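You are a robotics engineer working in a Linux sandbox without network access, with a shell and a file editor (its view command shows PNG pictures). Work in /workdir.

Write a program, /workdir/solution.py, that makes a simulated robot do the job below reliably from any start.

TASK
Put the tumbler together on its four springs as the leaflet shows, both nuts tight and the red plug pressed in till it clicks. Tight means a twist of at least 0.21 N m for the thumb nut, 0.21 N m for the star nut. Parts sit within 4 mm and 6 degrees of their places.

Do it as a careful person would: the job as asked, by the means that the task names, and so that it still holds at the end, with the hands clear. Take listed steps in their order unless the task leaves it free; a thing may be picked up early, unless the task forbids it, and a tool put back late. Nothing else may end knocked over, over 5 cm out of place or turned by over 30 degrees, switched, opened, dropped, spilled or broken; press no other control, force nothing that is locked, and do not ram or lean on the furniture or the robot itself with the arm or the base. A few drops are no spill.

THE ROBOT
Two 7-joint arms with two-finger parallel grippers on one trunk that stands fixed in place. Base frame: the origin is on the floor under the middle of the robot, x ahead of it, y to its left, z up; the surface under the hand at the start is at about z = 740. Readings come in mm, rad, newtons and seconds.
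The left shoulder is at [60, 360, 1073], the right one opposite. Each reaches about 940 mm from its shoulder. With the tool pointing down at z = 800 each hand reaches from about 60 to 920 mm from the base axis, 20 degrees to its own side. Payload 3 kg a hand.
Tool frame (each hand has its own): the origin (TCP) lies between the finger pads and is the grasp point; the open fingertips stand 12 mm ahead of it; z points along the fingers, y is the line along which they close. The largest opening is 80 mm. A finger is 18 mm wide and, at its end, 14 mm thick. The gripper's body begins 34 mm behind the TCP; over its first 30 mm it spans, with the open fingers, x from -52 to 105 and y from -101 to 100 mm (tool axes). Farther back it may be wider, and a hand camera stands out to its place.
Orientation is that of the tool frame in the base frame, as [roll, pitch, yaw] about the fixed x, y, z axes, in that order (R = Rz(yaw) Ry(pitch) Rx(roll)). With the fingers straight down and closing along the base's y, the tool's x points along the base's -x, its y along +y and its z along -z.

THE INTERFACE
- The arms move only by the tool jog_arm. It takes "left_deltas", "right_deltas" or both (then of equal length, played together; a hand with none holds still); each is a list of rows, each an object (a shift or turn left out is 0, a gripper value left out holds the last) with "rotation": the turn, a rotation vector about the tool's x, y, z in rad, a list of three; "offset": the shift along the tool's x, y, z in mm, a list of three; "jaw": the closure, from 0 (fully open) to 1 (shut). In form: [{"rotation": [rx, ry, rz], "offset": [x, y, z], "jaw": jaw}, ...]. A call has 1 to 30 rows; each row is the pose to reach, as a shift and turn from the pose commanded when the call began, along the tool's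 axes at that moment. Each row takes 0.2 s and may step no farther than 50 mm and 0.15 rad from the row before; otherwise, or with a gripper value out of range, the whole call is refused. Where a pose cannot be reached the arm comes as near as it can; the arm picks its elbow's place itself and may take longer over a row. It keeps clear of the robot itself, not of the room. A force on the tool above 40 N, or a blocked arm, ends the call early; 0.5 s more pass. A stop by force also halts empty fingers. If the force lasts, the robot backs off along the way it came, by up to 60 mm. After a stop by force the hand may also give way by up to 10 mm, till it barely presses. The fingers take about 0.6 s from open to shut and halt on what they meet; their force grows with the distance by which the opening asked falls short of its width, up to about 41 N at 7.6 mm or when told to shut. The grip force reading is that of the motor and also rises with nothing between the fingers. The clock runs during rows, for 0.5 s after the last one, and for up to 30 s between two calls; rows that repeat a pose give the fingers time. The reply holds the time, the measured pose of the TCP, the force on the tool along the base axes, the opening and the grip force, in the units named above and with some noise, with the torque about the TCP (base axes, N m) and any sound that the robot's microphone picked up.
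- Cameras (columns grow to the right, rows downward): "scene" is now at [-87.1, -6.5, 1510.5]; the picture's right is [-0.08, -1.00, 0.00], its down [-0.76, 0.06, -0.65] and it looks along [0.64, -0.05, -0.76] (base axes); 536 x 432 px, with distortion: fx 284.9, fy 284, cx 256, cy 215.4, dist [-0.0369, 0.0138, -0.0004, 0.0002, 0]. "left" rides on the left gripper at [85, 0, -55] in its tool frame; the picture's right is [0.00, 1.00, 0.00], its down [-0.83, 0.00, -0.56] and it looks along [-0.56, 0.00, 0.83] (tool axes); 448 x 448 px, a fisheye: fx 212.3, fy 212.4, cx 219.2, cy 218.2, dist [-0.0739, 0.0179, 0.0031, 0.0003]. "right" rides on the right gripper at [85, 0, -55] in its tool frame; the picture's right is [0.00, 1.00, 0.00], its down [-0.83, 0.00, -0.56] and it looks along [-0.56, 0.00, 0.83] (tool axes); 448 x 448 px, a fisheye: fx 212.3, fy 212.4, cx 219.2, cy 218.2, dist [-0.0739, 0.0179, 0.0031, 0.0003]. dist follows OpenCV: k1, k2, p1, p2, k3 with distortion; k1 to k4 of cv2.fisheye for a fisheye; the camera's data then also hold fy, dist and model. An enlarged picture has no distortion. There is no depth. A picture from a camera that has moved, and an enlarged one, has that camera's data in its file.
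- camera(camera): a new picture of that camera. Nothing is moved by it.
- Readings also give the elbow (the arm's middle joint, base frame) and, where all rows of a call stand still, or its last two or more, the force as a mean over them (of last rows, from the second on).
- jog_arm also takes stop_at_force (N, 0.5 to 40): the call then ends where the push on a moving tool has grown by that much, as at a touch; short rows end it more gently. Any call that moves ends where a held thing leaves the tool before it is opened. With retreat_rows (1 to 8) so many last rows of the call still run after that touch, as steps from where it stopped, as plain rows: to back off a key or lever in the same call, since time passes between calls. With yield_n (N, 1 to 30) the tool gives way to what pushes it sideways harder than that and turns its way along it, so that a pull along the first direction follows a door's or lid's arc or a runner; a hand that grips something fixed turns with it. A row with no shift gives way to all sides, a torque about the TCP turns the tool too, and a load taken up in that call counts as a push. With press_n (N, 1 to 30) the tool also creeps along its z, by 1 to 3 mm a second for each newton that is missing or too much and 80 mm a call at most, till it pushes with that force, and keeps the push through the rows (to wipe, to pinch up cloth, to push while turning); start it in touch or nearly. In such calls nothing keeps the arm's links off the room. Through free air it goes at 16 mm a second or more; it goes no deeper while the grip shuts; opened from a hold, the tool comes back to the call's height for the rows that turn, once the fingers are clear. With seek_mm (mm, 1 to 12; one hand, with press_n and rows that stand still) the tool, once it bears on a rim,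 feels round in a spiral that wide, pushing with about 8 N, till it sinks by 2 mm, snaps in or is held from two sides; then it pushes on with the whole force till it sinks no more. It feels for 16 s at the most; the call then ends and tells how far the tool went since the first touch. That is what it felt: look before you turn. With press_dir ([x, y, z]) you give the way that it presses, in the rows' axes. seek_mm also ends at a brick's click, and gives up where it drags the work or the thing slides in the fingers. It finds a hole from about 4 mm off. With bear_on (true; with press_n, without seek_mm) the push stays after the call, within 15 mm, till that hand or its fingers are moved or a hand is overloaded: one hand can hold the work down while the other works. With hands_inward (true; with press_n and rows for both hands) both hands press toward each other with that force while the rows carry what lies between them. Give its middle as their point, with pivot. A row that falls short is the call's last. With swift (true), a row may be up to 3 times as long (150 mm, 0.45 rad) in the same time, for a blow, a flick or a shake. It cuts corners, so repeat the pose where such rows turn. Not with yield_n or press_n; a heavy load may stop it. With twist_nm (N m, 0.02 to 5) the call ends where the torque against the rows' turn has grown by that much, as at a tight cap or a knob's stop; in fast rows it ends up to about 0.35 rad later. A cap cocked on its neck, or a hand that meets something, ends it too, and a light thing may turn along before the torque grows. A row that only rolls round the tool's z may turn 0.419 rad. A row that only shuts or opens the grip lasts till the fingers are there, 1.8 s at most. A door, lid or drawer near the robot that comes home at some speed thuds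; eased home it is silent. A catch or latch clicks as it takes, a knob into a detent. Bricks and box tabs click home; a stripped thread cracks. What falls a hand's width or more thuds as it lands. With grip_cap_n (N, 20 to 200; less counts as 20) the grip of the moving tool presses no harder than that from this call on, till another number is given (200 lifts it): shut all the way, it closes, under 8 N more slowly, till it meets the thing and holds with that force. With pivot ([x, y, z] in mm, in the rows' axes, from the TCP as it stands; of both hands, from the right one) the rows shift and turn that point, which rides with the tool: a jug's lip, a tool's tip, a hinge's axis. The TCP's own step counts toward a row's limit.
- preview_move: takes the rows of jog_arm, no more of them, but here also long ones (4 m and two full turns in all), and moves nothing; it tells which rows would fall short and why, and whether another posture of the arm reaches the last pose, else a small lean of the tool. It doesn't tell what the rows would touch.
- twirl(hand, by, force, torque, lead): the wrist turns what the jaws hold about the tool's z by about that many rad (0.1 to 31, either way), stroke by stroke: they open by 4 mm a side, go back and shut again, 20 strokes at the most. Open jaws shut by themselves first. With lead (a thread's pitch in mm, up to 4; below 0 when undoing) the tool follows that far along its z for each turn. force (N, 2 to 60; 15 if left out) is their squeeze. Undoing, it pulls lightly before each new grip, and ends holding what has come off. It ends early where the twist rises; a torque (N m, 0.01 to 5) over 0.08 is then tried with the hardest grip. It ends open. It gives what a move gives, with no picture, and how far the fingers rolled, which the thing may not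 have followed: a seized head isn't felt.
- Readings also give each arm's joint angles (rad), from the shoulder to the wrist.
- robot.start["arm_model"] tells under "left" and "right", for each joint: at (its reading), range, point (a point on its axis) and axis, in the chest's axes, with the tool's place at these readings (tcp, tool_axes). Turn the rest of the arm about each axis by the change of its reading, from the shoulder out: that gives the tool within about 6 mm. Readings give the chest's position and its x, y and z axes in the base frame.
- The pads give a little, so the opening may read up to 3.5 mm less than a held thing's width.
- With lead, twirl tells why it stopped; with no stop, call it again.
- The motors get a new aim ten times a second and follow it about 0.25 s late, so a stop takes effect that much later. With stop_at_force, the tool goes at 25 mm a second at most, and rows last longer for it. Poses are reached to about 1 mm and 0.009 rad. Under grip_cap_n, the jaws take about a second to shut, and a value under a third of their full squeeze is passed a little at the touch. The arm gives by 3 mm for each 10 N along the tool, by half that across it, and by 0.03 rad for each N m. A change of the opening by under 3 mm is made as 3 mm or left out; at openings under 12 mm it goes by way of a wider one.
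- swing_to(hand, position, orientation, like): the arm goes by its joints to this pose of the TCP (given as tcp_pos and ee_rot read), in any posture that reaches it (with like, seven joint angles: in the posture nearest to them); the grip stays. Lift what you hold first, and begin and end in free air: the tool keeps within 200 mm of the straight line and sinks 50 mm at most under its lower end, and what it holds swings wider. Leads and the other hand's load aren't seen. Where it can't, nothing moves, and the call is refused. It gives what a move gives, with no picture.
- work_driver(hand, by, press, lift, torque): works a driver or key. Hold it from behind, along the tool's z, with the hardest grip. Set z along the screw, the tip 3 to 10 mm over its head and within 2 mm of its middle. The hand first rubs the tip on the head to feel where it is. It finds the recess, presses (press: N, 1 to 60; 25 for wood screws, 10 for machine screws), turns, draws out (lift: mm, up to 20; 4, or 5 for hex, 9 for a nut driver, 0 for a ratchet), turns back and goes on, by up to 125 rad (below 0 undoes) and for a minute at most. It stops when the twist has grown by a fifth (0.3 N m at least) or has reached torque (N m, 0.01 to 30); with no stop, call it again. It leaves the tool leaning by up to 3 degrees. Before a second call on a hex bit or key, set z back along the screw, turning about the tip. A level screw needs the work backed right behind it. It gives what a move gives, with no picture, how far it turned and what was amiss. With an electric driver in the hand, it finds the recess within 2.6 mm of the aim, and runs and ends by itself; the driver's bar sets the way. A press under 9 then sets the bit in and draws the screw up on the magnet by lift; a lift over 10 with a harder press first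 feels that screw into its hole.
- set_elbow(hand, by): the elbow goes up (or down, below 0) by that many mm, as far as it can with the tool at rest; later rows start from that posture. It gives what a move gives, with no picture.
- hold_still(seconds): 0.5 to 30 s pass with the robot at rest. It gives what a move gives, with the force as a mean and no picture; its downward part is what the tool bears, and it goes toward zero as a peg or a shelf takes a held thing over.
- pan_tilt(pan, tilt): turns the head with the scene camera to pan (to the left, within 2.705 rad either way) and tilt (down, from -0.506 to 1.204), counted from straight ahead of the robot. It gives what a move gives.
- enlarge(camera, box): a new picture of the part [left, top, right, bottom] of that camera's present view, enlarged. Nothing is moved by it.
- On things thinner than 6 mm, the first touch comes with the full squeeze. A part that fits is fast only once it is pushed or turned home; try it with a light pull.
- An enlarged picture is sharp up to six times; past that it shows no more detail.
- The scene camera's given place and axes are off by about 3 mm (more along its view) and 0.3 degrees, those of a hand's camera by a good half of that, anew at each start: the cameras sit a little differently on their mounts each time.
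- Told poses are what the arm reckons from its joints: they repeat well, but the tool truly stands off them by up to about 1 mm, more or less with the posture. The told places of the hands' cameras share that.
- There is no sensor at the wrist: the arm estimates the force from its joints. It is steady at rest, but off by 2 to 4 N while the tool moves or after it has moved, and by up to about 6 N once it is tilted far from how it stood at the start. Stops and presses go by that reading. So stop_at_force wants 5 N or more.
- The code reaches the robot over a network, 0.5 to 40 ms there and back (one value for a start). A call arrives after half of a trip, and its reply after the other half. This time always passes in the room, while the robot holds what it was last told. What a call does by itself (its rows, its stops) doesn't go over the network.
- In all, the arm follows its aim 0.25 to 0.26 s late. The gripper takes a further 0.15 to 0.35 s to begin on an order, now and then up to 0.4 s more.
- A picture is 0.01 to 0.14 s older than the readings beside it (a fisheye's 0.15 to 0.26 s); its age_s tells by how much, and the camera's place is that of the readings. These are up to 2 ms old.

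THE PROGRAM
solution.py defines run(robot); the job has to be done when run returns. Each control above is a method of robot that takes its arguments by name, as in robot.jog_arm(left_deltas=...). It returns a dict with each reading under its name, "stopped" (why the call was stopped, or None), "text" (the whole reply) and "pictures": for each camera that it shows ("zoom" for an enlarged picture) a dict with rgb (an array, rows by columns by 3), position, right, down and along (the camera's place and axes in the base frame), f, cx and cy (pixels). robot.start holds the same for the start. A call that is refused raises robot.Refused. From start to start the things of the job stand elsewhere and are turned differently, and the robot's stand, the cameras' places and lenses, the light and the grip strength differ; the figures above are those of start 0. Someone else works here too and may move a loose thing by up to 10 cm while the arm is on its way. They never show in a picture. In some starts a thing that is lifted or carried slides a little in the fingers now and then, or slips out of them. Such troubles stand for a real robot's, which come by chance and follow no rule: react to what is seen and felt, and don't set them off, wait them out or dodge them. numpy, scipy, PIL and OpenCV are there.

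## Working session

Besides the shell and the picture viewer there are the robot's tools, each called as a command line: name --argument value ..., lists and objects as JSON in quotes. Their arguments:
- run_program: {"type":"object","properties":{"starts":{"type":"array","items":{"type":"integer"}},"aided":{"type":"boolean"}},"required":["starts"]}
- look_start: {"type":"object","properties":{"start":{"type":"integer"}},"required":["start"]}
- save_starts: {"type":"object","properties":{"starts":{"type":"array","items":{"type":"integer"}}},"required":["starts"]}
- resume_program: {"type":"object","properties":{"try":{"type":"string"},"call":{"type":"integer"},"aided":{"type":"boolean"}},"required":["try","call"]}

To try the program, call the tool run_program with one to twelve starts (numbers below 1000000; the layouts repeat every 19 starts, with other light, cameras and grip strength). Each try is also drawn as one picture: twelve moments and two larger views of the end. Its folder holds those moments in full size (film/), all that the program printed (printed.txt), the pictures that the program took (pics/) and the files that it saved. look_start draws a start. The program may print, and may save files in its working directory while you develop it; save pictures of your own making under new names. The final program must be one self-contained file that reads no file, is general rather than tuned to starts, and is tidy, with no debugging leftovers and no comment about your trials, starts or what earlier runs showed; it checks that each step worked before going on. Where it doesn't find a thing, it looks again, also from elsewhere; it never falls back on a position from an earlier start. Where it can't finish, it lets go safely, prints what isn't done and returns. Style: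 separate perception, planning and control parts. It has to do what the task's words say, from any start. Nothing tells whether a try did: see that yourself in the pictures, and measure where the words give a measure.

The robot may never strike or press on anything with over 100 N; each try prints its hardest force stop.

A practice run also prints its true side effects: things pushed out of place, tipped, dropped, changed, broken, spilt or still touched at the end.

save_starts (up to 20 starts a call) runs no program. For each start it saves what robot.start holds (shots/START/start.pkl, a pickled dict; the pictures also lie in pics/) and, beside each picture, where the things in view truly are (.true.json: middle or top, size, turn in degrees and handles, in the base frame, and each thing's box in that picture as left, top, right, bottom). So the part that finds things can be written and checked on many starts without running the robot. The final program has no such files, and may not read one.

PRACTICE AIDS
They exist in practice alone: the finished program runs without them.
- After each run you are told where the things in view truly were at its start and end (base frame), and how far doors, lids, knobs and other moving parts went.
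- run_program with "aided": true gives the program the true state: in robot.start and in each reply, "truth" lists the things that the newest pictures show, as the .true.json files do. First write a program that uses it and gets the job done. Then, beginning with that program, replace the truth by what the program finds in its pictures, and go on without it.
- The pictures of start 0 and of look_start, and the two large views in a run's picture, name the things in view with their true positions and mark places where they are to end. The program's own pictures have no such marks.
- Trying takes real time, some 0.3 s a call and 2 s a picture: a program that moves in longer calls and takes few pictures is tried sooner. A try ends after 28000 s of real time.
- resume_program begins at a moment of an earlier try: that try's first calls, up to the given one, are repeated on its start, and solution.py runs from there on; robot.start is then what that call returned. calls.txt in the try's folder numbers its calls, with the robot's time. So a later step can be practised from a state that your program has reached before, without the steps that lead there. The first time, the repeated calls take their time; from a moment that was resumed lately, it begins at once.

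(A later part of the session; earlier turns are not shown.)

```bash
cd /workdir && cat src/c_planning.py
```

```text
# ---------------------------------------------------------------------------------------------
# Planning
# ---------------------------------------------------------------------------------------------

UP = np.array([0.0, 0.0, 1.0])
SIDES = {"left": 1, "right": -1}
SHOULDERS = {side: np.array([60.0, 360.0 * sign, 1073.0]) for side, sign in SIDES.items()}
FULL_STRETCH = 714.0             # from the shoulder to the middle of the wrist
WRIST_RANGE = (-3.648, 2.077)    # of the last joint
WIDEST_OPENING = 80.0
SWIVEL = 0.2                     # how far the elbow may be from the top of its circle in tight places
MARGINS = (0, 2, 4, 8, 14, 24)
YAWS = np.radians(np.arange(-300, 300, 5.0))
# Ways to take a part: the hand's roll and pitch, and how far the TCP stands ahead of, beside and above its
# usual place. Where it stands beside, the jaws open wider and one of them sweeps the part in.
UPRIGHT = ((0.0, 0.0, 0.0, 0.0, 0.0),)
PITCHES = np.radians([0, -8, 8, -16, 16, -22, 24, -28, 32, 40])
LEANING = tuple(itertools.product(np.radians([0, -5, 5]), PITCHES, (0.0, -5.0, 5.0), (0.0,), (0.0,)))
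SWEEPING = tuple(itertools.product((0.0,), PITCHES, (0.0, -5.0, 5.0), (-12.0, 12.0, -22.0, 22.0), (0.0,)))
BY_THE_TOP = tuple(way[:4] + (7.0,) for way in LEANING)
STEEPEST = np.radians([-28, 48])     # the pitches at which the hand can still work on the table
RIGHTING = tuple((0.0, pitch, 0.0, 0.0, 0.0) for pitch in np.linspace(*STEEPEST, 20))
TOPPLE = np.radians(19)              # a part that is put down with less lean settles on its foot


def wrist_of(side, poses):
    up = axes_of(poses)[..., 2]
    flange = poses[..., :3] + 207 * up
    return flange + 88 * unit(square_to(up, SHOULDERS[side] - flange))


def stretch(side, poses):
    return np.linalg.norm(wrist_of(side, poses) - SHOULDERS[side], axis=-1)


def bearing(side, poses):
    return np.arctan2(poses[..., 1] - SHOULDERS[side][1], poses[..., 0] - SHOULDERS[side][0])


def yaw_with(side, pose, wrist_angle):
    """The hand's yaw at this place and angle of the last joint."""
    return bearing(side, pose) + SIDES[side] * wrist_angle


def wrist_allows(side, poses):
    angle = SIDES[side] * (poses[..., 5] - bearing(side, poses))
    slack = 0.2 + np.abs(poses[..., 3:5]).sum(-1)
    return (angle > WRIST_RANGE[0] + slack) & (angle < WRIST_RANGE[1] - slack)


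def elbow_up(side, pose, joints):
    """Roughly the joint angles that hold the hand at this pose with the whole arm in one upright plane."""
    toward = bearing(side, pose)
    return [-SIDES[side] * toward, joints[1] * np.cos(joints[2]), 0.0, joints[3], 0.0, abs(joints[5]),
            SIDES[side] * (pose[5] - toward)]


def within_reach(side, pose):
    """The pose, drawn toward the shoulder as far as the arm's length demands."""
    pose = pose.copy()
    for _ in range(3):
        pose[:2] -= max(0.0, stretch(side, pose) - FULL_STRETCH) * heading(bearing(side, pose))
    return pose


def box_shell(low, high, step=9.0):
    """Points on the sides and the bottom of a box."""
    points = np.array(list(itertools.product(*(np.linspace(a, b, int(np.ceil((b - a) / step)) + 1)
                                               for a, b in zip(low, high)))))
    return points[np.isclose(points, low).any(1) | np.isclose(points, high)[:, :2].any(1)]


HAND_BODY = np.vstack([box_shell((-21, -101, 34), (21, 101, 60)), box_shell((-26, -101, 60), (26, 101, 105)),
                       box_shell((28, -19, 43), (52, 19, 80)), box_shell((-35, 20, 105), (35, 92, 150)),
                       box_shell((-100, -14, 48), (-72, 14, 83)), box_shell((-111, -14, 60), (-26, 14, 72)),
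                       *(ring(46, z, count=28)(None)[0] for z in range(105, 240, 12))])


def hand_points(opening, load=None):
    """The hand's hull in its own frame, with that of the part that it holds."""
    inner = opening / 2
    finger = np.vstack([box_shell((-9, inner, -12), (9, inner + 14, 5), 5),
                        box_shell((-11, inner, 5), (11, inner + 24, 34), 6)])
    hull = [HAND_BODY, finger, finger * [1, -1, 1]]
    if load is not None:
        hull += [place(load.pose, circle(pose_at(), share * load.part.radius)) for share in (0.1, 0.55, 1.0)]
    return np.vstack(hull)


def forearm_shell():
    """The wrist and forearm, which bulges inward, as points toward the elbow, along the sixth axis and down."""
    rim = np.array([38, 53, 60])
    along, across = np.array(list(itertools.product([*-rim, *range(-19, 240, 19)],
                                                    [*-rim, *range(-19, 100, 18), *(70 + rim)]))).T
    depths = 60 ** 2 - np.minimum(along, 0) ** 2 - (across - np.clip(across, 0, 70)) ** 2
    return np.c_[along, across, np.sqrt(np.maximum(depths, 0))][depths > -1500]


FOREARM = forearm_shell()


def forearm_line(side, wrist, swivel):
    """The forearm's direction toward the elbow, with the elbow swung by swivel from the top of its circle."""
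    home, length = unit(SHOULDERS[side] - wrist), np.linalg.norm(SHOULDERS[side] - wrist, axis=-1, keepdims=True)
    rise = unit(square_to(home, UP))
    slope = np.arccos(np.minimum((393 ** 2 + length ** 2 - 327 ** 2) / (2 * 393 * length), 1)) + 0.21
    return home * np.cos(slope) + (rise * np.cos(swivel) + np.cross(home, rise) * np.sin(swivel)) * np.sin(slope)


def wrist_bend(side, poses):
    """How far the hand is bent against the forearm. Below 0 the wrist has to flip over."""
    wrist = wrist_of(side, poses)
    outward = unit(square_to(forearm_line(side, wrist, 0.0), wrist - SHOULDERS[side]))
    return np.sum(axes_of(poses)[..., 2] * outward, -1)


def forearm_points(side, poses, swivel):
    up = axes_of(poses)[..., 2]
    wrist = wrist_of(side, poses)
    for _ in range(2):
        along = forearm_line(side, wrist, swivel)
        back = unit(square_to(up, along))
        back *= np.sign(np.sum(back * (SHOULDERS[side] - wrist), -1, keepdims=True))
        wrist = poses[:, :3] + 207 * up + 88 * back
    across = SIDES[side] * np.cross(up, back)
    down = unit(np.cross(along, across))
    return wrist[:, None] + FOREARM @ np.stack([along, across, down * -np.sign(down[:, 2:])], 1)


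def swivel_of(side, pose, elbow):
    home = unit(SHOULDERS[side] - wrist_of(side, pose))
    rise, out = unit(square_to(home, UP)), elbow - SHOULDERS[side]
    return float(np.arctan2(out @ np.cross(home, rise), out @ rise))


class Relief:
    """The tops of everything that a hand must stay clear of."""

    def __init__(self, table, clutter, things):
        self.table = table
        clutter = ndimage.minimum_filter(clutter, 3)     # carving makes everything a cell too wide
        self.tops = np.where(clutter > 0, table + clutter, 0).astype(np.float32)
        for thing in things:
            distance = distances_from(thing.pose)
            for radius, top in thing.part.bulk:
                np.maximum(self.tops, thing.pose[2] + top, out=self.tops, where=distance <= radius + CELL / 2)
        self.grown = {margin: min(margin, 16) + cv2.dilate(
            self.tops, cv2.getStructuringElement(cv2.MORPH_ELLIPSE, (int(2 * margin / CELL) + 1,) * 2))
            for margin in MARGINS}

    def headroom(self, points, margin):
        return (points[..., 2] - self.grown[margin][cells_of(points)]).min(-1)

    def arm_room(self, side, poses, margin, swivels=(-SWIVEL, SWIVEL)):
        return np.min([self.headroom(forearm_points(side, poses, swivel), margin) for swivel in swivels], 0)

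    def lift_needed(self, side, poses, hull):
        """How far each pose has to be raised for the hand and the arm to be well clear."""
        points = hull @ np.swapaxes(axes_of(poses), 1, 2) + poses[:, None, :3]
        room = np.minimum(self.headroom(points, MARGINS[-1]), self.arm_room(side, poses, MARGINS[-1]))
        return np.maximum(0, -np.minimum(room, points[..., 2].min(-1) - self.table - 20))

    def tightness(self, side, poses, hull):
        """From 1 for a pose with room to spare to infinity for one that collides, there or on the way down."""
        points = hull @ np.swapaxes(axes_of(poses), 1, 2) + poses[:, None, :3]
        free = (points[:, :len(HAND_BODY), 2].min(-1) > self.table + 6) & (self.headroom(points, 0) >= 0)
        free[free] = self.arm_room(side, poses[free], 8) >= 0
        tightness = np.full(len(poses), np.inf)
        for margin in MARGINS[:-1]:
            free[free] = self.headroom(points[free], margin) >= 0
            tightness[free] = 15 / (margin + 1)
        return tightness


class World:
    """What is known of the table: the loose parts, the tumbler so far and the height of all else."""

    def __init__(self, table):
        self.table = table
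        self.clutter = np.full(GRID.shape[:2], TALLEST, np.float32)
        self.hints = Hints()
        self.loose = []
        self.base = None
        self.done = 0            # the number of steps

    def on_base(self, thing):
        return Thing(thing.part, compose(self.base, thing.pose))

    def cover(self):
        """The uppermost of the wide parts, in the base's frame."""
        return [thing for thing in (Thing(BASE, pose_at()), *STEPS[:self.done]) if thing.part.radius > 40][-1]

    def relief(self, without=(), stage=0):
        """The table as it is, or as it will be after more steps."""
        stage = max(stage, self.done)
        things = [thing for thing in self.loose if thing not in without and TURN_OF[thing.part.kind] >= stage]
        if self.base is not None:
            pegs = [Thing(PEG, pose_at(*at)) for at in PEGS]
            things += [self.on_base(thing) for thing in [Thing(BASE, pose_at()), *pegs, *STEPS[:stage]]]
        return Relief(self.table, self.clutter, things)


def opening_for(part):
    return part.grip_width + (14 if part.grip_width > 10 else 20)


def cruise_height(relief, side, start, goal, hull):
    """The lowest height at which the hand can go straight from above the start to above the goal."""
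    z = max(start[2], goal[2])
    count = 2 + int(max(apart(start, goal) / 15, np.abs(goal - start)[3:].max() / 0.12))
    return z + relief.lift_needed(side, np.linspace(at_height(start, z), at_height(goal, z), count), hull).max()


def plan_view(relief, side, now, target, distance, hull, mount, laden):
    """A pose from which the hand's camera looks down on the target, as steeply as can be.

    A laden hand keeps to the near side, rather than carry its load across the work.
    """
    poses, costs = [], []
    for short in (0, 30, 70, 120):
        eye = target[:3] + np.r_[-short * heading(bearing(side, target)), distance]
        poses += [np.r_[eye - place(pose_at(yaw=yaw), mount.origin), 0, 0, yaw] for yaw in YAWS[::2]]
        costs += [short / 8] * len(YAWS[::2])
    poses = np.array(poses)
    lifts = relief.lift_needed(side, poses, hull)
    poses[:, 2] += lifts
    costs += lifts / 25 + 0.4 * np.abs(poses[:, 5] - now[5]) + np.maximum(0, stretch(side, poses) - 680) / 25
    costs += laden * np.linalg.norm((poses - now)[:, :2], axis=1) / 80
    costs[~wrist_allows(side, poses) | (stretch(side, poses) > FULL_STRETCH - 4)] = np.inf
    if np.isinf(costs.min()):
        raise Failure(f"the {side} hand cannot get a view of a part")
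    return poses[costs.argmin()]


def plan_side_views(relief, side, now, target, hull):
    """Two poses above the target, a quarter turn apart, from which the camera sees it aslant."""
    poses = np.array([within_reach(side, pose_at(*target[:2], target[2] + 90, yaw=yaw)) for yaw in YAWS[::2]])
    poses[:, 2] += relief.lift_needed(side, poses, hull)
    costs = np.where(wrist_allows(side, poses), poses[:, 2] / 25 + 0.4 * np.abs(poses[:, 5] - now[5]), np.inf)
    first = np.argmin(costs[:-9] + costs[9:])
    return poses[[first, first + 9]]


@dataclass
class Grasp:
    cost: float = np.inf
    side: str = None
    pose: np.ndarray = None
    opening: float = 0.0
    thing: Thing = None      # as the hand treats it


def treatments(thing):
    """A part that lies aslant is taken across its axis or anyhow; one that lies flat also endwise or as if reversed."""
    if not thing.part.aslant:
        return [thing]
    kind = thing.part.kind
    across = replace(thing.part, grip_width=kind.grip_width, grip="across")
    choices = [Thing(across, thing.pose + pose_at(yaw=turn)) for turn in np.arange(0, 6, across.period)]
    if np.isclose(across.tilt, np.pi / 2):
        shift = kind.height / 2 + across.upright.pose[0]
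        choices.append(Thing(replace(across, grip_width=kind.height, grip="endwise",
                                     upright=Thing(kind, across.upright.pose - pose_at(x=shift))),
                             compose(thing.pose, pose_at(x=shift))))
    return choices + [Thing(replace(across, grip_width=2 * across.radius, grip="anyhow"), thing.pose)]


def fingertip_depth(part, roll, pitch):
    return 12 * np.cos(pitch) + 9 * abs(np.sin(pitch)) + (opening_for(part) / 2 + 10) * abs(np.sin(roll)) + 1.2


def grasp_poses(thing, way):
    """The poses of the hand, one for every yaw, that take the thing in this way; none if a finger would miss."""
    part, (roll, pitch, ahead, aside, above), centre, yaws = thing.part, way, thing.pose[:2], YAWS
    z = max(part.grip_z + above, fingertip_depth(part, roll, pitch))
    bite = z - 12 / np.cos(pitch) + ahead * np.tan(pitch) + part.grip_width / 2 * abs(np.sin(roll))
    if part.aslant and part.grip != "anyhow":
        endwise = part.grip == "endwise"
        centre = centre + (0 if endwise else 4 * np.sin(part.tilt)) * heading(thing.pose[5])
        yaws = (thing.pose[5] + np.pi * (np.arange(-3, 3) + endwise / 2) + [[0], [-0.2], [0.2]]).ravel()
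    return np.array([pose_at(*(centre + ahead * heading(yaw) + (aside + rim) * heading(yaw + np.pi / 2)),
                             thing.pose[2] + z, roll, pitch, yaw)
                     for yaw in yaws if bite < part.wall - 2.5
                     for rim in {part.grip_aside, -part.grip_aside}]).reshape(-1, 6)


def righting_pitch(part, pitch, turn):
    """The pitch at which the hand stands a part up that it took with this pitch and turn, and the lean that is left."""
    needed = pitch - part.tilt * np.sign(np.cos(turn))
    return np.clip(needed, *STEEPEST), np.abs(needed - np.clip(needed, *STEEPEST))


def stood_up(load, hand):
    """A load that was taken lying aslant, as the upright part that is put down; unchanged if it would fall back."""
    part, turn = load.part.kind, np.pi * np.round(load.pose[5] / np.pi)
    pitch, lean = righting_pitch(load.part, hand[4], turn)
    if lean > TOPPLE or load.part.grip != "across":
        return load
    foot, table = place(load.pose, load.part.upright.pose[:3]), pose_at(pitch=-pitch)
    up = axes_of(table)[:, 2]
    table[:3] = foot - up * max(part.profile[0][0] * np.sin(lean), fingertip_depth(part, 0.0, pitch) + foot @ up)
    return Thing(part, table)


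def detour(thing, way, poses):
    """The cost of grasps that do not right a fallen part, so that it has to be taken once more."""
    part, turn = thing.part, poses[:, 5] - thing.pose[5]
    if not part.aslant:
        return 4.0 if part.tilt and any(way) else 0.0
    if part.grip == "anyhow":
        return 16.0
    lean = righting_pitch(part, way[1], turn)[1]
    rights = (lean <= TOPPLE) & (part.grip == "across")
    return np.where(rights, 4 * lean - 2 * abs(way[1]), 8) + 4 * np.abs(np.sin(2 * turn))


def plan_grasp(relief, loose, ways, yaws, goal=None):
    """The best grasp with one of the hands; yaws tells for each of these how it is turned now.

    With a goal, the wrist must also be able to turn the part to it.
    """
    best = Grasp()
    for thing, way, side in itertools.product(treatments(loose), ways, yaws):
        opening = min(opening_for(thing.part) + 2 * abs(way[3]), WIDEST_OPENING)
        poses = grasp_poses(thing, way)
        if not len(poses):
            continue
        length = stretch(side, poses)
        costs = (np.abs(way) @ [12, 2, 0.2, 0.1, 0.3] + length / 300 + np.maximum(0, length - 690) / 10
                 + 0.1 * np.abs(poses[:, 5] - yaws[side]) + 30 * np.maximum(0, -wrist_bend(side, poses))
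                 + detour(thing, way, poses))
        usable = wrist_allows(side, poses) & (length < FULL_STRETCH) & (costs + 1 < best.cost)
        if goal is not None:
            landings = poses + (goal - thing.pose)
            landings[:, 5] = nearest_angle(landings[:, 5], yaw_with(side, goal, np.mean(WRIST_RANGE)))
            usable &= wrist_allows(side, landings - pose_at(yaw=0.1)) & wrist_allows(side, landings + pose_at(yaw=0.1))
        if usable.any() and opening / 2 - abs(way[3]) > thing.part.grip_width / 2 + 2.5:
            costs = costs[usable] + relief.tightness(side, poses[usable], hand_points(opening))
            if costs.min() < best.cost:
                best = Grasp(costs.min(), side, poses[usable][costs.argmin()], opening, thing)
    return best


def ways_for(part):
    """A sweeping finger would topple a tall part."""
    if part.aslant:
        return RIGHTING + LEANING
    return LEANING + (SWEEPING if part.height < 20 else BY_THE_TOP if part is SPRING else ())


def hand_poses(load, target):
    """The poses of the hand that bring its load to the target, in all the turns that fit there."""
    period = load.part.period if load.part is LID else np.pi / 2 if load.part is PLATE else np.radians(10)
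    turns = period * np.arange(-np.ceil(9 / period), np.ceil(9 / period) + 1)
    return np.array([compose(target + pose_at(yaw=turn), invert(load.pose)) for turn in turns])


def plan_mounting(side, now, load, target, across=None):
    """The hand's pose with its load at the target. With across, the jaws close across that direction."""
    poses = hand_poses(load, target)
    costs = 0.3 * np.abs(poses[:, 5] - now[5]) + np.maximum(0, stretch(side, poses) - 620) / 30
    if across is not None:
        costs += 10 * np.abs(np.sin(poses[:, 5] - across))
    costs[~wrist_allows(side, poses) | (stretch(side, poses) > FULL_STRETCH)] = np.inf
    if np.isinf(costs.min()):
        raise Mishap(f"the {side} hand cannot turn the {load.part.name} to its place")
    return poses[costs.argmin()]


def plan_parking(world, side, now, load, fitters):
    """The hand's pose for putting its load on a free spot, where one of the fitters can take it as it should.

    Spots come first at which the forearm is clear wherever the elbow is.
    """
    part = load.part
    relief, later = world.relief(), world.relief(stage=TURN_OF[part.kind])
    room = CELL * ndimage.distance_transform_edt(relief.tops == 0)[::10, ::10]
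    spots = GRID[::10, ::10][(room > part.radius + 35) & (GRID[::10, ::10, 0] > 360)]
    hull, ways = hand_points(opening_for(part), load), RIGHTING if part.aslant else UPRIGHT
    spots = sorted(spots, key=lambda spot: apart(spot, now) + 0.5 * apart(spot, world.base))
    for swivels, spot in itertools.product((np.linspace(-0.9, 0.9, 4), [0.0]), spots):
        target = pose_at(*spot, world.table)
        takers = {fitter: 0.0 for fitter in fitters if stretch(fitter, raised(target, 20)) < 670}
        if not takers or apart(spot, world.base) < 150 + part.radius:
            continue
        poses = hand_poses(load, target)
        poses = poses[wrist_allows(side, poses) & (stretch(side, poses) < 690) & (wrist_bend(side, poses) > 0)]
        poses = poses[relief.arm_room(side, poses, 14, swivels) >= 0]
        poses = sorted(poses[relief.tightness(side, poses, hull) < 2], key=lambda pose: abs(pose[5] - now[5]))
        for pose in poses[::3] if part.aslant else poses[:1]:
            if plan_grasp(later, Thing(part, compose(pose, load.pose)), ways, takers).cost < 4.5:
                return pose
    return None
```

```bash
cd /workdir && cat src/d_control.py
```

```text
# ---------------------------------------------------------------------------------------------
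# Control
# ---------------------------------------------------------------------------------------------

TOOL_AXES = np.diag([-1.0, 1.0, -1.0])    # of the robot's tool frame, in the hand's frame
HOVER = 100.0                             # above a grasp
EMPTY_GAP = 0.6                           # the jaws read less when they are shut on nothing
SWING_HEIGHT = 350.0                      # above the table, for moves that do not keep to a straight line


def extent(change):
    """The size of a change of pose, with turns counted at the edge of the hand."""
    return np.abs(change * [1, 1, 1, 120, 120, 120]).max()


def eased(demand):
    """Shares of a move, one a row, that start and end softly; demand is its length in full rows."""
    for count in itertools.count(1):
        speeds = np.minimum(np.minimum(np.arange(count), np.arange(count)[::-1]) + 1, 3)
        if speeds.max() / speeds.sum() * demand <= 1:
            return np.cumsum(speeds) / speeds.sum()


class Arm:
    """One arm, with its gripper and its camera."""

    def __init__(self, robot, side):
        self.robot, self.side, self.readings = robot, side, robot.start
        self.aim = self.pose
        self.lens = robot.start["pictures"][side]
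        axes = axes_of(self.aim)
        self.mount = Mount((np.array(self.lens["position"]) - self.aim[:3]) @ axes,
                           np.array([self.lens[name] for name in ("right", "down", "along")]) @ axes)
        self.table_tint = None
        self.inspected = None    # the loose part that it last looked down on, and from where
        self.load = None         # the part in the jaws, with its pose in the hand's frame
        self.taken_at = None     # the hand's pose when it took its load

    def read(self, name):
        return np.array(self.readings[f"{self.side}_{name}"], float)

    @property
    def pose(self):
        axes = Rotation.from_euler("xyz", self.read("ee_rot")).as_matrix() @ TOOL_AXES
        pose = np.r_[self.read("tcp_pos"), Rotation.from_matrix(axes).as_euler("xyz")]
        pose[5] = nearest_angle(pose[5], yaw_with(self.side, pose, self.read("joint angles")[6]))
        return pose

    @property
    def gap(self):
        return float(self.read("finger_gap"))

    def holds(self, part):
        """The pads give, so the gap may be well under the part's width."""
        least = EMPTY_GAP if part.grip == "anyhow" else max(part.grip_width - 4.5, EMPTY_GAP)
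        return least < self.gap < part.grip_width + 2.5

    @property
    def hull(self):
        return hand_points(self.gap, self.load)

    def jog(self, rows, **options):
        self.readings = self.robot.jog_arm(**{f"{self.side}_deltas": rows}, **options)

    def follow(self, path, **options):
        """Goes through the poses, one a row. Tells whether it was stopped."""
        axes = axes_of(self.aim) @ TOOL_AXES
        self.jog([{"offset": ((pose - self.aim)[:3] @ axes).tolist(),
                   "rotation": Rotation.from_matrix(axes.T @ axes_of(pose) @ TOOL_AXES).as_rotvec().tolist()}
                  for pose in path], **options)
        stopped = bool(self.readings["stopped"])
        self.aim = path[-1]
        if stopped or "out of reach" in self.readings["text"]:
            self.resume()
        if self.load is not None and ("left the tool" in str(self.readings["stopped"]) or self.gap < EMPTY_GAP):
            lost, self.load = self.load, None
            raise Mishap(f"the {lost.part.name} slipped out of the fingers", lost.part.kind)
        return stopped

    def resume(self):
        """After a move that the robot ended by itself, the aim is the measured pose where they truly differ."""
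        self.aim = np.where(np.abs(self.pose - self.aim) < [1.2, 1.2, 0, 0.012, 0.012, 0.012], self.aim, self.pose)

    def move(self, goal, step=45.0, **options):
        """Goes straight to the goal by at most step a row. Tells whether it was stopped."""
        def demand(end):
            return max(np.linalg.norm((end - self.aim)[:3]) / step, np.linalg.norm((end - self.aim)[3:]) / 0.13)

        calls = int(np.ceil(max(demand(goal) / 27, np.linalg.norm((goal - self.aim)[3:]) / 2.9, 1)))
        for end in np.linspace(self.aim, goal, 1 + calls)[1:]:
            path = [within_reach(self.side, self.aim + share * (end - self.aim)) for share in eased(demand(end))]
            if self.follow(path[:30], **options):
                return True
        return False

    def go(self, goal):
        """Moves through free air and checks that it arrived. Where it meets something, it goes back."""
        start = self.aim
        if extent(goal - start) < 0.2:
            return
        for limit in (1.5, 1.5, 5.0):
            if self.move(goal, 45.0 if self.load is None else 35.0):
                reason = self.readings["stopped"]
                self.move(start, 20.0)
                raise Mishap(f"the {self.side} hand met something: {reason}")
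            miss = self.pose - self.aim
            if extent(miss) < limit and extent(within_reach(self.side, goal) - self.aim) < 1:
                return
            self.aim = self.aim + 0.7 * miss
        raise Mishap(f"the {self.side} hand cannot get where it should")

    def travel(self, relief, goal):
        """Goes up, across and down to the goal, with room for the forearm to sink on to the work below it.

        An elbow that is off the top of its circle swings farther out as the hand sinks.
        """
        if abs(self.read("joint angles")[2]) > (0.9 if self.load is None else 2.0):
            self.straighten(relief.table)
        z = cruise_height(relief, self.side, self.aim, goal, self.hull)
        self.go(at_height(self.aim, z))
        self.go(at_height(goal, z))
        swivel = swivel_of(self.side, self.pose, self.read("elbow"))
        room = relief.arm_room(self.side, raised(goal, -HOVER)[None], MARGINS[-1], [swivel, 1.7 * swivel])
        if room < 0 and 1.7 * abs(swivel) > SWIVEL:
            self.straighten(relief.table)
        self.go(goal)

    def straighten(self, table):
        """Brings the elbow back on top. Left alone it drifts round till the shoulder is at its stop."""
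        self.move(at_height(self.aim, max(self.aim[2], table + SWING_HEIGHT)))
        goal = self.aim
        turn = Rotation.from_matrix(axes_of(goal) @ TOOL_AXES).as_euler("xyz")
        for _ in range(3):
            try:
                self.readings = self.robot.swing_to(hand=self.side, position=goal[:3].tolist(),
                                                    orientation=turn.tolist(),
                                                    like=elbow_up(self.side, goal, self.read("joint angles")))
                break
            except self.robot.Refused:
                self.readings = self.robot.set_elbow(hand=self.side, by=200)
        self.resume()

    def settle(self, goal):
        """Comes down to the goal, always the same way, till the load or TCP stands right above its place.

        Tells whether the way was free.
        """
        point = np.zeros(3) if self.load is None else self.load.pose[:3]
        aim = goal.copy()
        for _ in range(3):
            self.go(aim + pose_at(-2, -2, 10))
            stopped = self.follow([aim + pose_at(-1, -1, 5), aim, aim])
            if stopped or self.pose[2] > aim[2] + 3.5:
                self.move(raised(self.pose, 3))
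                return False
            miss = (place(self.pose, point) - place(goal, point))[:2]
            if np.linalg.norm(miss) < 0.4:
                break
            aim = aim - 0.6 * pose_at(*miss)
        return True

    def lower(self, z, step=2.5, force=6.0):
        """Feels its way down to z and gives the height reached. A second try sorts out a false touch."""
        goal = at_height(self.aim, z)
        for _ in range(3):
            before = self.pose[2]
            if not self.move(goal, step, stop_at_force=force) or self.pose[2] < z + 2.5 or before - self.pose[2] < 1:
                break
        return self.pose[2]

    def open(self, gap):
        self.load = None
        self.jog([{"jaw": float(np.clip(1 - gap / WIDEST_OPENING, 0, 1))}])

    def squeeze(self, force):
        self.jog([{"jaw": 1.0}], grip_cap_n=force)

    def twirl(self, by, torque):
        """Turns the nut between the jaws. Gives the turn and whether the twist ended it."""
        self.readings = self.robot.twirl(hand=self.side, by=by, force=15, torque=torque)
        self.resume()
        return abs(self.readings.get("fingers rolled", 0.0)), bool(self.readings["stopped"])

    def rest(self):
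        self.readings = self.robot.hold_still(seconds=0.5)

    def look_round(self):
        self.rest()
        return View(self.robot.camera(camera=self.side)["pictures"][self.side], self.pose, self.mount)

    def look_at(self, centre, radius):
        """An enlarged view of what lies within the radius of this point."""
        self.rest()
        whole = View(self.lens, self.pose, self.mount)
        middle = np.array([self.lens["cx"], self.lens["cy"]])
        pixel = whole.project(centre[:3])
        half = np.clip(radius * whole.scale(centre[:3]), 38, 125)
        while np.linalg.norm(np.abs(pixel - middle) + half) > 205:
            pixel = middle + 0.95 * (pixel - middle)
        box = np.round(np.r_[pixel - half, pixel + half]).astype(int).tolist()
        return View(self.robot.enlarge(camera=self.side, box=box)["pictures"]["zoom"], self.pose, self.mount)
```

```bash
cd /workdir && sed -n 1,300p src/e_job.py
```

```text
# ---------------------------------------------------------------------------------------------
# The job
# ---------------------------------------------------------------------------------------------

NOMINAL_TABLE = 740.0
PLAIN = 0.33             # the least score of a part that is really there
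FAIR = 0.24              # the least score of a look that only has to confirm a place
FAINT = 0.2              # the least score of a fallen part, which may lean in any way
WORK_AREA = 520.0        # round the base; farther out stand racks with posts too thin to show in the map
EASY = 6.5               # the highest cost of a grasp that leaves room to spare
SURVEY_SHIFTS = ((0, 0), (0, 0), (0, 0), (-50, 90), (0, 0), (-50, -90), (0, 0), (-30, 0))    # one for each attempt
SEARCH = [np.zeros(2)] + [1.7 * heading(k * np.pi / 3) for k in (0, 3, 1, 4, 2, 5)]
FASTENED = (THUMB_NUT, STAR_NUT, PLUG)
NUT_TURNS = 6.0
WRENCH_HEIGHT = {THUMB_NUT: 21.7, STAR_NUT: 22.0}    # of the TCP above the nut's seat, clear of the rod's tip
WRENCH_STROKE, NUDGE = 1.25, 0.025
WRENCH_PRESS = 2.5       # how far the hand is aimed below the nut that it holds
TIGHT = 0.25             # N m


class Job:
    def __init__(self, robot):
        self.arms = {side: Arm(robot, side) for side in SIDES}
        self.world = World(NOMINAL_TABLE)
        self.survey_views = None

    def run(self):
        self.retry("find the base", self.measure_base, look_first=True)
        for step in STEPS:
            self.retry(f"fit the {step.part.name}", self.fit_next)
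            if step.part in (LID, STAR_NUT):
                self.retry("bring the filler hole to its place", self.true_up)

    def retry(self, aim, action, look_first=False):
        for attempt, shift in enumerate(SURVEY_SHIFTS):
            try:
                if attempt or look_first:
                    self.empty_hands()
                    self.survey(shift)
                return action()
            except Mishap as mishap:
                print(f"While trying to {aim}: {mishap}.")
                self.world.hints.upset |= {mishap.upset} & STANCES.keys()
        raise Failure(f"could not {aim}")

    # Sharing the room between the arms

    def park(self, arm):
        spot = pose_at(560, 560 * SIDES[arm.side], self.world.table + 360)
        if apart(arm.aim, spot) > 1:
            arm.travel(self.world.relief(), spot + pose_at(yaw=np.clip(arm.aim[5], -1.2, 1.2)))

    def other(self, arm):
        return next(other for other in self.arms.values() if other is not arm)

    def send(self, arm, goal):
        self.park(self.other(arm))
        arm.travel(self.world.relief(), goal)

    def nearest_arm(self, pose):
        return self.arms[min(SIDES, key=lambda side: stretch(side, pose_at(*pose[:3])))]

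    def fitters(self):
        """The sides whose arms reach the top of the tumbler."""
        return [side for side in SIDES if stretch(side, pose_at(*self.world.base[:2], self.world.table + 270)) < 700]

    def empty_hands(self):
        for arm in self.arms.values():
            if arm.load is not None:
                self.put_aside(arm)

    # Looking

    def survey(self, shift=(0, 0)):
        """Maps the table from four places and finds the parts that are still loose."""
        world, views = self.world, []
        for arm in self.arms.values():
            arm.move(at_height(arm.aim, max(arm.aim[2], world.table + 330)))
            arm.open(WIDEST_OPENING)
        for side, arm in self.arms.items():
            for x, yaw in ((480, 0), (730, -SIDES[side] * np.pi)):
                self.send(arm, pose_at(x + shift[0], 190 * SIDES[side] - 40 + shift[1], world.table + 330, yaw=yaw))
                views.append(arm.look_round())
            arm.table_tint = table_tint(views[-2], world.table)
        tints = [table_tint(view, world.table) for view in views]
        self.survey_views = views, tints
        heights = carve(views, tints, world.table)
        cover = world.cover()
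        wanted = [(cover.part, world.table + cover.pose[2])] + [(step.part, world.table) for step in STEPS[world.done:]]
        tumbler, *loose = identify(views, tints, heights, wanted, world.hints)
        if world.base is None:
            if tumbler is None:
                raise Mishap("the base is not to be seen")
            world.base = tumbler.pose
        elif tumbler is not None and apart(tumbler.pose, world.base) > 15:
            world.base[:2] = tumbler.pose[:2]
        world.loose = [thing for thing in loose if thing is not None]
        for thing in [Thing(BASE, world.base), *world.loose]:
            erase(heights, thing)
        world.clutter = heights
        self.refine_base()

    def refine_base(self):
        """Corrects the base's pose by a close look at the widest part on top."""
        world = self.world
        cover = world.on_base(world.cover())
        view = self.look_down_on(self.nearest_arm(cover.pose), raised(cover.pose, cover.part.bulk[0][1] + 12), 90)
        pose, score = locate([view], cover.part, cover.pose, 18)
        if score < PLAIN and not world.done:
            world.base = None
            raise Mishap("the base is not where it was seen")
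        if score >= PLAIN and apart(pose, world.base) > (1 if cover.part is BASE else 4):
            world.base[:2] = pose[:2]
            world.base[5] = pose[5] if cover.part is BASE else world.base[5]

    def look_down_on(self, arm, centre, radius):
        """A view from straight above, in which a round part shows without bias."""
        self.send(arm, plan_view(self.world.relief(), arm.side, arm.aim, centre, max(115, 1.9 * radius), arm.hull,
                                 arm.mount, laden=arm.load is not None))
        return arm.look_at(centre, radius)

    def measure_base(self):
        """Finds the table's height by touch, calibrates both cameras on the pegs and reads the label."""
        world = self.world
        arm, top = self.nearest_arm(world.base), world.table + BASE.height
        arm.squeeze(20)
        self.send(arm, pose_at(*world.base[:2], top + 45, yaw=arm.aim[5]))
        touch = arm.lower(top, step=1.0) - 12
        arm.go(at_height(arm.aim, top + 45))
        if abs(touch - top) > 10:
            raise Mishap("the base is not under the hand")
        world.table = world.base[2] = touch - BASE.height
        world.base = self.calibrate(arm)
        self.calibrate(self.other(arm))
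        world.hints.barred = distances_from(world.base) > WORK_AREA
        self.survey()
        world.base[5] = filler_side(*self.survey_views, world.base)
        world.hints.fixtures = world.clutter > 0
        world.hints.barred |= world.hints.fixtures & (distances_from(world.base) > WORK_AREA - 90)

    def calibrate(self, arm):
        """Finds where the arm's camera truly sits. Gives the base's pose as it sees it."""
        world, views = self.world, []
        arm.open(WIDEST_OPENING)
        wrist_angles = np.linspace(WRIST_RANGE[0] + 0.45, WRIST_RANGE[1] - 0.45, 4)
        for height, angles in ((205, wrist_angles[::-1]), (115, wrist_angles)):
            for angle in angles:
                pose = pose_at(*world.base[:2], world.table + height, yaw=yaw_with(arm.side, world.base, angle))
                pose[:2] -= max(0, stretch(arm.side, pose) - 690) * heading(bearing(arm.side, pose))
                self.send(arm, pose)
                views.append(arm.look_at(raised(world.base, PEG_TOP), 62))
        solved = calibrate(views, world.base)
        if solved is None:
            world.base = None
            raise Mishap(f"the {arm.side} camera does not see the pegs")
        arm.mount, base = solved
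        return base

    # Picking up and putting aside

    def best_grasp(self, sides, thing, upright=False, stage=0, without=()):
        relief = self.world.relief((thing, *without), stage)
        return plan_grasp(relief, thing, UPRIGHT if upright else ways_for(thing.part),
                          {side: self.arms[side].aim[5] for side in sides},
                          self.world.base if thing.part is LID and upright else None)

    def clear_the_way(self):
        """Moves those loose parts that the next step would put out of the hands' reach."""
        for thing in list(self.world.loose):
            def cost(stage):
                return self.best_grasp(SIDES, thing, stage=stage).cost

            turn, done = TURN_OF[thing.part.kind], self.world.done
            if done < turn and cost(turn) > EASY and min(cost(turn), cost(done + 1)) > cost(done) + 1:
                self.inspect(thing)
                self.shift(thing)

    def shift(self, thing):
        """Takes a part in whatever way there is room for, rights it if it can, and puts it on a free spot."""
        arm = self.arms[self.best_grasp(SIDES, thing).side or self.make_room(thing)]
        self.pick(arm, thing)
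        if thing.part.aslant:
            arm.load = stood_up(arm.load, arm.taken_at)
        elif thing.part.tilt and np.abs(arm.taken_at[3:5]).max() < 0.2:
            arm = self.hand_over(arm)
        return self.put_aside(arm)

    def make_room(self, thing):
        """Moves the loose parts that keep the hands from this one, or else allows them nearer to the fixtures.

        Gives the side that can then take it.
        """
        near = sorted(self.world.loose, key=lambda other: apart(other.pose, thing.pose) - other.part.radius)
        near = [other for other in near if other is not thing][:4]
        for group in (*itertools.combinations(near, 1), *itertools.combinations(near, 2)):
            if self.best_grasp(SIDES, thing, without=group).side and all(self.best_grasp(SIDES, other).side
                                                                         for other in group):
                for other in group:
                    self.inspect(other)
                    self.shift(other)
                break
        else:
            self.world.clutter = shaved(self.world.clutter, 8)
        side = self.best_grasp(SIDES, thing).side
        if side is None:
            raise Mishap(f"no hand can get at the {thing.part.name}")
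        return side

    def hand_over(self, giver):
        """Turns a part over: the other hand takes it from the opposite side, its jaws across the giver's."""
        world, taker, sign, part = self.world, self.other(giver), SIDES[giver.side], giver.load.part.kind
        take = pose_at(520, 0, world.table + 360, pitch=np.radians(-75), yaw=sign * np.pi / 2)
        load = Thing(part, pose_at(z=-part.grip_z))
        crossed = pose_at(*place(take, [0, 0, giver.load.part.height - part.grip_z]), roll=-sign * np.radians(105))
        give = compose(crossed, invert(pose_at(*giver.load.pose[:5])))
        taker.open(opening_for(part))
        self.send(giver, give)
        taker.travel(world.relief(), compose(take, pose_at(z=HOVER)))
        taker.go(compose(take, pose_at(z=25)))
        try:
            if not taker.move(take, 4, stop_at_force=10):
                taker.squeeze(part.squeeze)
            if not taker.holds(part):
                taker.open(opening_for(part))
                raise Mishap(f"the other hand cannot take the {part.name} over", part)
            giver.open(opening_for(part))
            taker.load, taker.taken_at = load, None
        finally:
            for arm, pose in ((giver, give), (taker, take)):
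                arm.go(compose(pose, pose_at(z=HOVER)))
        return taker

    def fetch(self, part):
        """Takes the part upright with an arm that can fit it, and gives that arm."""
        things = [thing for thing in self.world.loose if thing.part.kind is part]
        if not things:
            raise Mishap(f"the {part.name} is not to be seen", part)
        thing = min(things, key=lambda thing: self.best_grasp(SIDES, thing).cost)
        for _ in range(5):
            self.inspect(thing)
            grasp = self.best_grasp(self.fitters(), thing, upright=True)
            if thing.part is part and grasp.cost < EASY:
                self.pick(self.arms[grasp.side], thing, upright=True)
                return self.arms[grasp.side]
            thing = self.shift(thing)
        raise Mishap(f"the {part.name} cannot be taken upright", part)

    def inspect(self, thing, arm=None):
        """Measures a loose part's pose, unless that hand has just done so.

        What may have fallen over, or may be something else that only looks the same from above, is seen from the
        sides too.
        """
        world, part = self.world, thing.part.kind
        arm = arm or self.arms[self.best_grasp(SIDES, thing).side or self.nearest_arm(thing.pose).side]
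        if arm.inspected == (thing, arm.aim.tobytes()):
            return
        foreign = world.hints.fixtures[cells_of(thing.pose)]
        all_round = part in world.hints.upset or foreign and part in STANCES
        centre, radius = raised(thing.pose, thing.part.bulk[0][1]), part.radius + (30 if all_round else 20)
        views, model, pose, likely = [self.look_down_on(arm, centre, radius)], part, thing.pose, True
        if all_round:
            for side_view in plan_side_views(world.relief(), arm.side, arm.aim, centre, arm.hull):
                self.send(arm, side_view)
                views.append(arm.look_at(centre, radius))
            model, pose, score = judge_stance(views, part, pose)
            likely = score >= (PLAIN if foreign or world.hints.fixtures[cells_of(pose)] else FAINT)
        if likely and not model.tilt:
            model, (pose, score) = part, locate(views[:1], part, pose, 12)
            likely = score >= PLAIN
        if not likely or tint_error(views[0], model, pose, arm.table_tint) > 2:
            world.hints.doubted.append(thing)
            raise Mishap(f"the {part.name} is not where it was seen", part)
        pose[5] = nearest_angle(pose[5], 0.0)
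        thing.part, thing.pose, arm.inspected = model, pose, (thing, arm.aim.tobytes())

    def pick(self, arm, thing, upright=False):
        self.inspect(thing, arm)
        part, grasp = thing.part, self.best_grasp([arm.side], thing, upright)
        if grasp.side is None or upright and part.tilt:
            raise Mishap(f"the {arm.side} hand cannot get at the {part.name}")
        arm.open(grasp.opening)
        self.send(arm, raised(grasp.pose, HOVER))
        view = arm.look_at(raised(thing.pose, part.bulk[0][1]), part.radius + 18)
        again, score = fit([view], part.edges, thing.pose, pose_at(10, 10), coarse=0.8 + part.radius / 80)
        if score < (0.75 * FAINT if part.tilt else FAIR) or apart(again, thing.pose) > 5 + 2 * part.aslant:
            self.world.hints.doubted.append(thing)
            raise Mishap(f"the {part.name} has been moved", part.kind)
        if arm.lower(grasp.pose[2] + 14, step=5, force=8) < grasp.pose[2] + 17 and arm.settle(raised(grasp.pose, 4)):
            arm.lower(grasp.pose[2], force=8)
        part, blocked = grasp.thing.part, arm.pose[2] > grasp.pose[2] + 2.5
        if not blocked:
            arm.squeeze(part.squeeze)
        if blocked or not arm.holds(part):
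            arm.open(grasp.opening)
            arm.go(raised(grasp.pose, HOVER))
            raise Mishap(f"the fingers missed the {part.name}", part.kind)
        self.world.loose.remove(thing)
        arm.load, arm.taken_at = Thing(part, compose(invert(arm.pose), grasp.thing.pose)), arm.aim
        arm.load.pose[1] = part.grip_aside * np.sign(arm.load.pose[1]) + part.grip_z * -np.sin(arm.pose[3])
```

```bash
cd /workdir && sed -n 300,540p src/e_job.py; cat /tmp/v132.py
```

```text
        arm.load.pose[1] = part.grip_aside * np.sign(arm.load.pose[1]) + part.grip_z * -np.sin(arm.pose[3])
        arm.go(raised(arm.aim, 25))

    def put_aside(self, arm):
        """Puts the load on a free spot or, if there is none, back where it was."""
        load = arm.load
        goal = plan_parking(self.world, arm.side, arm.aim, load, self.fitters())
        goal = arm.taken_at if goal is None else goal
        if goal is None:
            raise Failure(f"there is no free spot for the {load.part.name}")
        self.send(arm, raised(goal, 25))
        arm.lower(goal[2] - 1)
        thing = Thing(load.part, pose_at(*place(arm.pose, load.pose[:3])[:2], self.world.table,
                                         yaw=arm.pose[5] + load.pose[5]))
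        self.let_go(arm)
        self.world.loose.append(thing)
        return thing

    def let_go(self, arm):
        arm.open(max(arm.gap + 12, 24))
        arm.go(raised(arm.aim, HOVER))

    # Fitting

    def fit_next(self):
        world = self.world
        part = STEPS[world.done].part
        ways_to_fit = {SPRING: self.fit_spring, PLATE: self.fit_plate, THUMB_NUT: self.fit_nut,
                       STAR_NUT: self.fit_nut, PLUG: self.fit_plug}
        self.clear_the_way()
        arm = self.fetch(part)
        seat = world.on_base(STEPS[world.done]).pose
        try:
            seat = ways_to_fit.get(part, self.fit_on_rod)(arm, seat)
        except Mishap as mishap:
            if arm.load is not None or part in FASTENED or apart(arm.pose, seat) > part.grip_aside + 8:
                raise
            print(f"Right above its place {mishap}; it may have dropped in.")
            self.let_go(arm)
        if not self.sits(arm, Thing(part, seat)):
            message = f"the {part.name} does not sit in its place"
            raise Failure(message) if part in WRENCH_HEIGHT else Mishap(message, part)
        world.done += 1

    def sits(self, arm, thing):
        """Checks by a slanting view, in which a wrong height shows too, that the part is in its place.

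        Where that fails, it looks once more from another side.
        """
        part = thing.part
        centre = raised(thing.pose, part.bulk[0][1])
        for again in (False, True):
            if again:
                relief = self.world.relief(stage=self.world.done + 1)
                side_views = plan_side_views(relief, arm.side, arm.aim, centre, arm.hull)
                arm.travel(relief, max(side_views, key=lambda pose: abs(pose[5] - arm.aim[5])))
            view = arm.look_at(centre, part.radius + 15)
            pose, score = locate([view], part, thing.pose, 6)
            if score >= FAIR and apart(pose, thing.pose) <= 4 and tint_error(view, part, pose, arm.table_tint) < 2:
                return True
        return False

    def aim_at(self, arm, edges, pose, z, name):
        """The true pose of a peg, rod or hole whose rim is z above the given pose."""
        view = self.look_down_on(arm, raised(pose, z), 20)
        pose, score = fit([view], edges, pose, pose_at(6, 6), coarse=0.5)
        if score < FAIR:
            raise Mishap(f"the {name} is not where it was")
        return pose

    def insert(self, arm, seat, meets, ends, play, across=None):
        """Lowers the load over its seat, from where its foot meets the rim to where it ends.

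        A load that has slid in the fingers touches early, by less than play.
        """
        hand = plan_mounting(arm.side, arm.aim, arm.load, seat, across)
        above_foot = hand[2] - seat[2]
        for shift in SEARCH:
            self.send(arm, at_height(hand + pose_at(*shift), meets + above_foot + 30))
            free = arm.settle(at_height(hand + pose_at(*shift), meets + above_foot + 7))
            if free and arm.lower(ends + above_foot - 1) < ends + above_foot + play:
                return
            arm.go(at_height(arm.aim, meets + above_foot + 30))
        raise Mishap(f"the {arm.load.part.name} does not go on")

    def fit_spring(self, arm, seat):
        peg = self.aim_at(arm, PEG.edges, at_height(seat, self.world.table), PEG_TOP, "peg")
        seat = at_height(peg, seat[2])
        self.insert(arm, seat, peg[2] + PEG_TOP, seat[2], play=6.5)
        self.let_go(arm)
        return seat

    def fit_plate(self, arm, seat):
        world = self.world
        self.find_plate_pegs(arm)
        view = self.look_down_on(arm, world.base + pose_at(*-40 * heading(arm.aim[5]), BASE.height), 110)
        base, score = fit([view], BASE.edges[:1], world.base, pose_at(6, 6))
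        if score < FAIR or apart(base, world.base) > 4.5:
            raise Mishap("the base is not where it was")
        self.insert(arm, seat, world.table + BASE.height + SPRING.height, seat[2], play=6)
        self.let_go(arm)
        return seat

    def find_plate_pegs(self, arm):
        """The pegs are under the plate, so the other hand looks at it from below."""
        world, watcher, sign = self.world, self.other(arm), SIDES[arm.side]
        shown = pose_at(540, 60 * sign, world.table + 340, yaw=-sign * np.pi / 2)
        self.send(arm, shown)
        watcher.open(WIDEST_OPENING)
        spot = pose_at(540, -74 * sign, world.table + 190, pitch=np.radians(-50), yaw=sign * np.pi / 2)
        relief = world.relief()
        watcher.travel(relief, raised(spot, relief.lift_needed(watcher.side, spot[None], watcher.hull)[0]))
        turns = []
        for turn in (0.0, 0.35, 0.7):
            arm.go(shown + pose_at(yaw=sign * turn))
            plate = compose(arm.pose, arm.load.pose)
            view = watcher.look_at(plate, 70)
            plate = fit([view], PLATE_UNDERSIDE[:1], plate, pose_at(4, 4, 4))[0]
            plate = fit([view], PLATE_UNDERSIDE[1:], plate, pose_at(yaw=np.pi / 4))[0]
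            turns.append(nearest_angle(plate[5] - arm.pose[5], turns[0] if turns else 0.0, np.pi / 2))
        arm.go(shown)
        watcher.go(watcher.aim - pose_at(y=60 * sign))
        self.park(watcher)
        if np.median(np.abs(turns - np.median(turns))) > 0.025:
            raise Mishap("the plate's pegs cannot be made out")
        arm.load.pose[5] = np.median(turns)

    def over_rod(self, arm, seat):
        """Finds the rod. Gives the seat right under its tip, and the tip's height."""
        plate = self.world.on_base(STEPS[TURN_OF[PLATE]]).pose
        edges = ROD_EDGES + BOSS_EDGES if self.world.cover().part is PLATE else ROD_EDGES
        plate = self.aim_at(arm, edges, plate, ROD_TOP, "rod")
        return at_height(plate, seat[2]), plate[2] + ROD_TOP

    def fit_on_rod(self, arm, seat):
        """Lowers the part as far as the palm clears the rod; it slides the rest of the way."""
        seat, tip = self.over_rod(arm, seat)
        self.insert(arm, seat, tip, max(seat[2], tip - 31.5 + arm.load.pose[2]), play=12)
        self.let_go(arm)
        return seat

    def fit_nut(self, arm, seat):
        seat, tip = self.over_rod(arm, seat)
        nut = arm.load.part
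        self.insert(arm, seat, tip, seat[2] + 4, play=min(10, tip - seat[2] - 5.3))
        arm.open(nut.grip_width + 10)
        arm.go(at_height(arm.aim, seat[2] + WRENCH_HEIGHT[nut]))
        turned = 0.0
        while turned < 2 * np.pi * (NUT_TURNS + 4):
            rolled, resisted = arm.twirl(np.clip(2 * np.pi * (NUT_TURNS + 0.3) - turned, 4, 20), TIGHT)
            turned += max(rolled, 1.0)
            if (resisted or turned > 2 * np.pi * NUT_TURNS) and self.tighten(arm, nut, seat):
                arm.go(raised(arm.aim, HOVER))
                return seat
        arm.go(raised(arm.aim, HOVER))
        raise Failure(f"the {nut.name} does not get tight")

    def tighten(self, arm, nut, seat):
        """Presses the nut down and turns it on in small steps with the hardest grip. Tells whether it got tight.

        The twist's reading is too rough for this. But it takes 0.3 N m or more to pry the jaws apart, or to
        lean the springs over so that they lift the hand; turning on from there would throw the plate off.
        """
        arm.open(nut.grip_width + 14)
        arm.go(pose_at(*seat[:2], seat[2] + WRENCH_HEIGHT[nut], yaw=arm.aim[5] if wrist_allows(
            arm.side, arm.aim - pose_at(yaw=WRENCH_STROKE)) else arm.aim[5] + WRENCH_STROKE + 0.1))
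        arm.squeeze(200)
        arm.follow([raised(arm.aim, -WRENCH_PRESS)] * 2)
        felt, tight = [], False
        while not tight and len(felt) * NUDGE < WRENCH_STROKE:
            arm.follow([arm.aim - pose_at(yaw=NUDGE)] * 2)
            felt.append((arm.pose[2], arm.gap))
            lift, spread = np.mean(felt[-2:], 0) - np.min(felt, 0)
            tight = lift > 1.3 or spread > 0.75
        arm.follow([arm.aim + pose_at(z=WRENCH_PRESS, yaw=3 * NUDGE)] * 2)
        arm.open(nut.grip_width + 14)
        return tight

    def true_up(self):
        """Measures the lid, and sets it right by the uppermost part: the plate has some play on its springs."""
        world = self.world
        arm = min(self.arms.values(), key=lambda arm: apart(arm.aim, world.base))
        lid, top, yaw = world.on_base(STEPS[TURN_OF[LID]]).pose, world.on_base(STEPS[world.done - 1]), arm.aim[5]
        for may_correct in (True, True, True, False):
            seen, score = locate([self.look_down_on(arm, raised(lid, 10), 85)], LID, lid, 6)
            if score < FAIR:
                raise Mishap("the lid is not where it was")
            turn = nearest_angle(lid[5] - seen[5], 0.0)
            hole_error = apart(place(seen, [*FILLER, 0]), place(lid, [*FILLER, 0]))
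            if not may_correct or abs(turn) < 0.035 and hole_error < 1.8:
                break
            grip = pose_at(*seen[:2], top.pose[2] + top.part.grip_z + 2, yaw=yaw)
            arm.open(opening_for(top.part))
            self.send(arm, raised(grip, 40))
            if arm.settle(raised(grip, 10)) and arm.lower(grip[2]) < grip[2] + 2.5:
                arm.squeeze(20)
                correction = pose_at(*(lid - seen)[:2], yaw=np.clip(turn, -0.3, 0.3))
                arm.move(arm.aim + correction, step=1)
                yaw += correction[5]
            self.let_go(arm)
        if abs(turn) > np.radians(6):
            raise Failure("the lid cannot be turned to its place")

    def fit_plug(self, arm, seat):
        lid = self.world.on_base(STEPS[TURN_OF[LID]]).pose
        hole = self.aim_at(arm, FILLER_EDGES, at_height(seat, lid[2]), 9.5, "filler hole")
        seat = at_height(hole, seat[2])
        self.insert(arm, seat, seat[2] + 6, seat[2] + 1, play=4.2, across=lid[5])
        touch, idle = arm.aim, arm.read("force")[2]
        clicked = "snap" in str(arm.readings.get("heard"))
        while not clicked and arm.read("force")[2] - idle < 32 and touch[2] - arm.aim[2] < 16:
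            stopped = arm.follow([raised(arm.aim, -1.2)] * 2)
            clicked = any(sound in str(arm.readings.get("heard")) for sound in ("snap", "click"))
            if stopped:
                break
        arm.move(at_height(touch, arm.pose[2]), step=4)
        if not clicked:
            arm.go(raised(touch, 40))
            raise Mishap("the plug does not click")
        self.let_go(arm)
        return seat

    def finish(self):
        """Puts down what the hands still hold and takes them clear."""
        self.empty_hands()
        for arm in self.arms.values():
            self.park(arm)


def run(robot):
    job = Job(robot)
    try:
        job.run()
    except (Failure, robot.Refused) as trouble:
        print(f"Stopped: {trouble}. Not fitted: {', '.join(step.part.name for step in STEPS[job.world.done:])}.")
    else:
        print("The tumbler is put together.")
    try:
        job.finish()
    except (Failure, Mishap, robot.Refused) as trouble:
        print(f"The hands could not be cleared: {trouble}.")
import sys,pickle,numpy as np
sys.path.insert(0,'/workdir/dev')
from sol import *
D=pickle.load(open('/workdir/runs/047_start132/dbg.pkl','rb'))
S=D['surveys']; print(len(S))
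def im(h):
    m=cv2.applyColorMap((np.clip(h,0,270)/270*255).astype(np.uint8),cv2.COLORMAP_VIRIDIS); m[h==0]=255
    return np.ascontiguousarray(m[::-1,::-1])
top=np.hstack([cv2.resize(v[0]['rgb'][...,::-1],(495,495)) for v in S[2]['views']])
bot=np.hstack([im(S[k]['clutter']) for k in (1,2,5)])
cv2.imwrite('/tmp/v.png',np.vstack([top,bot]))
```

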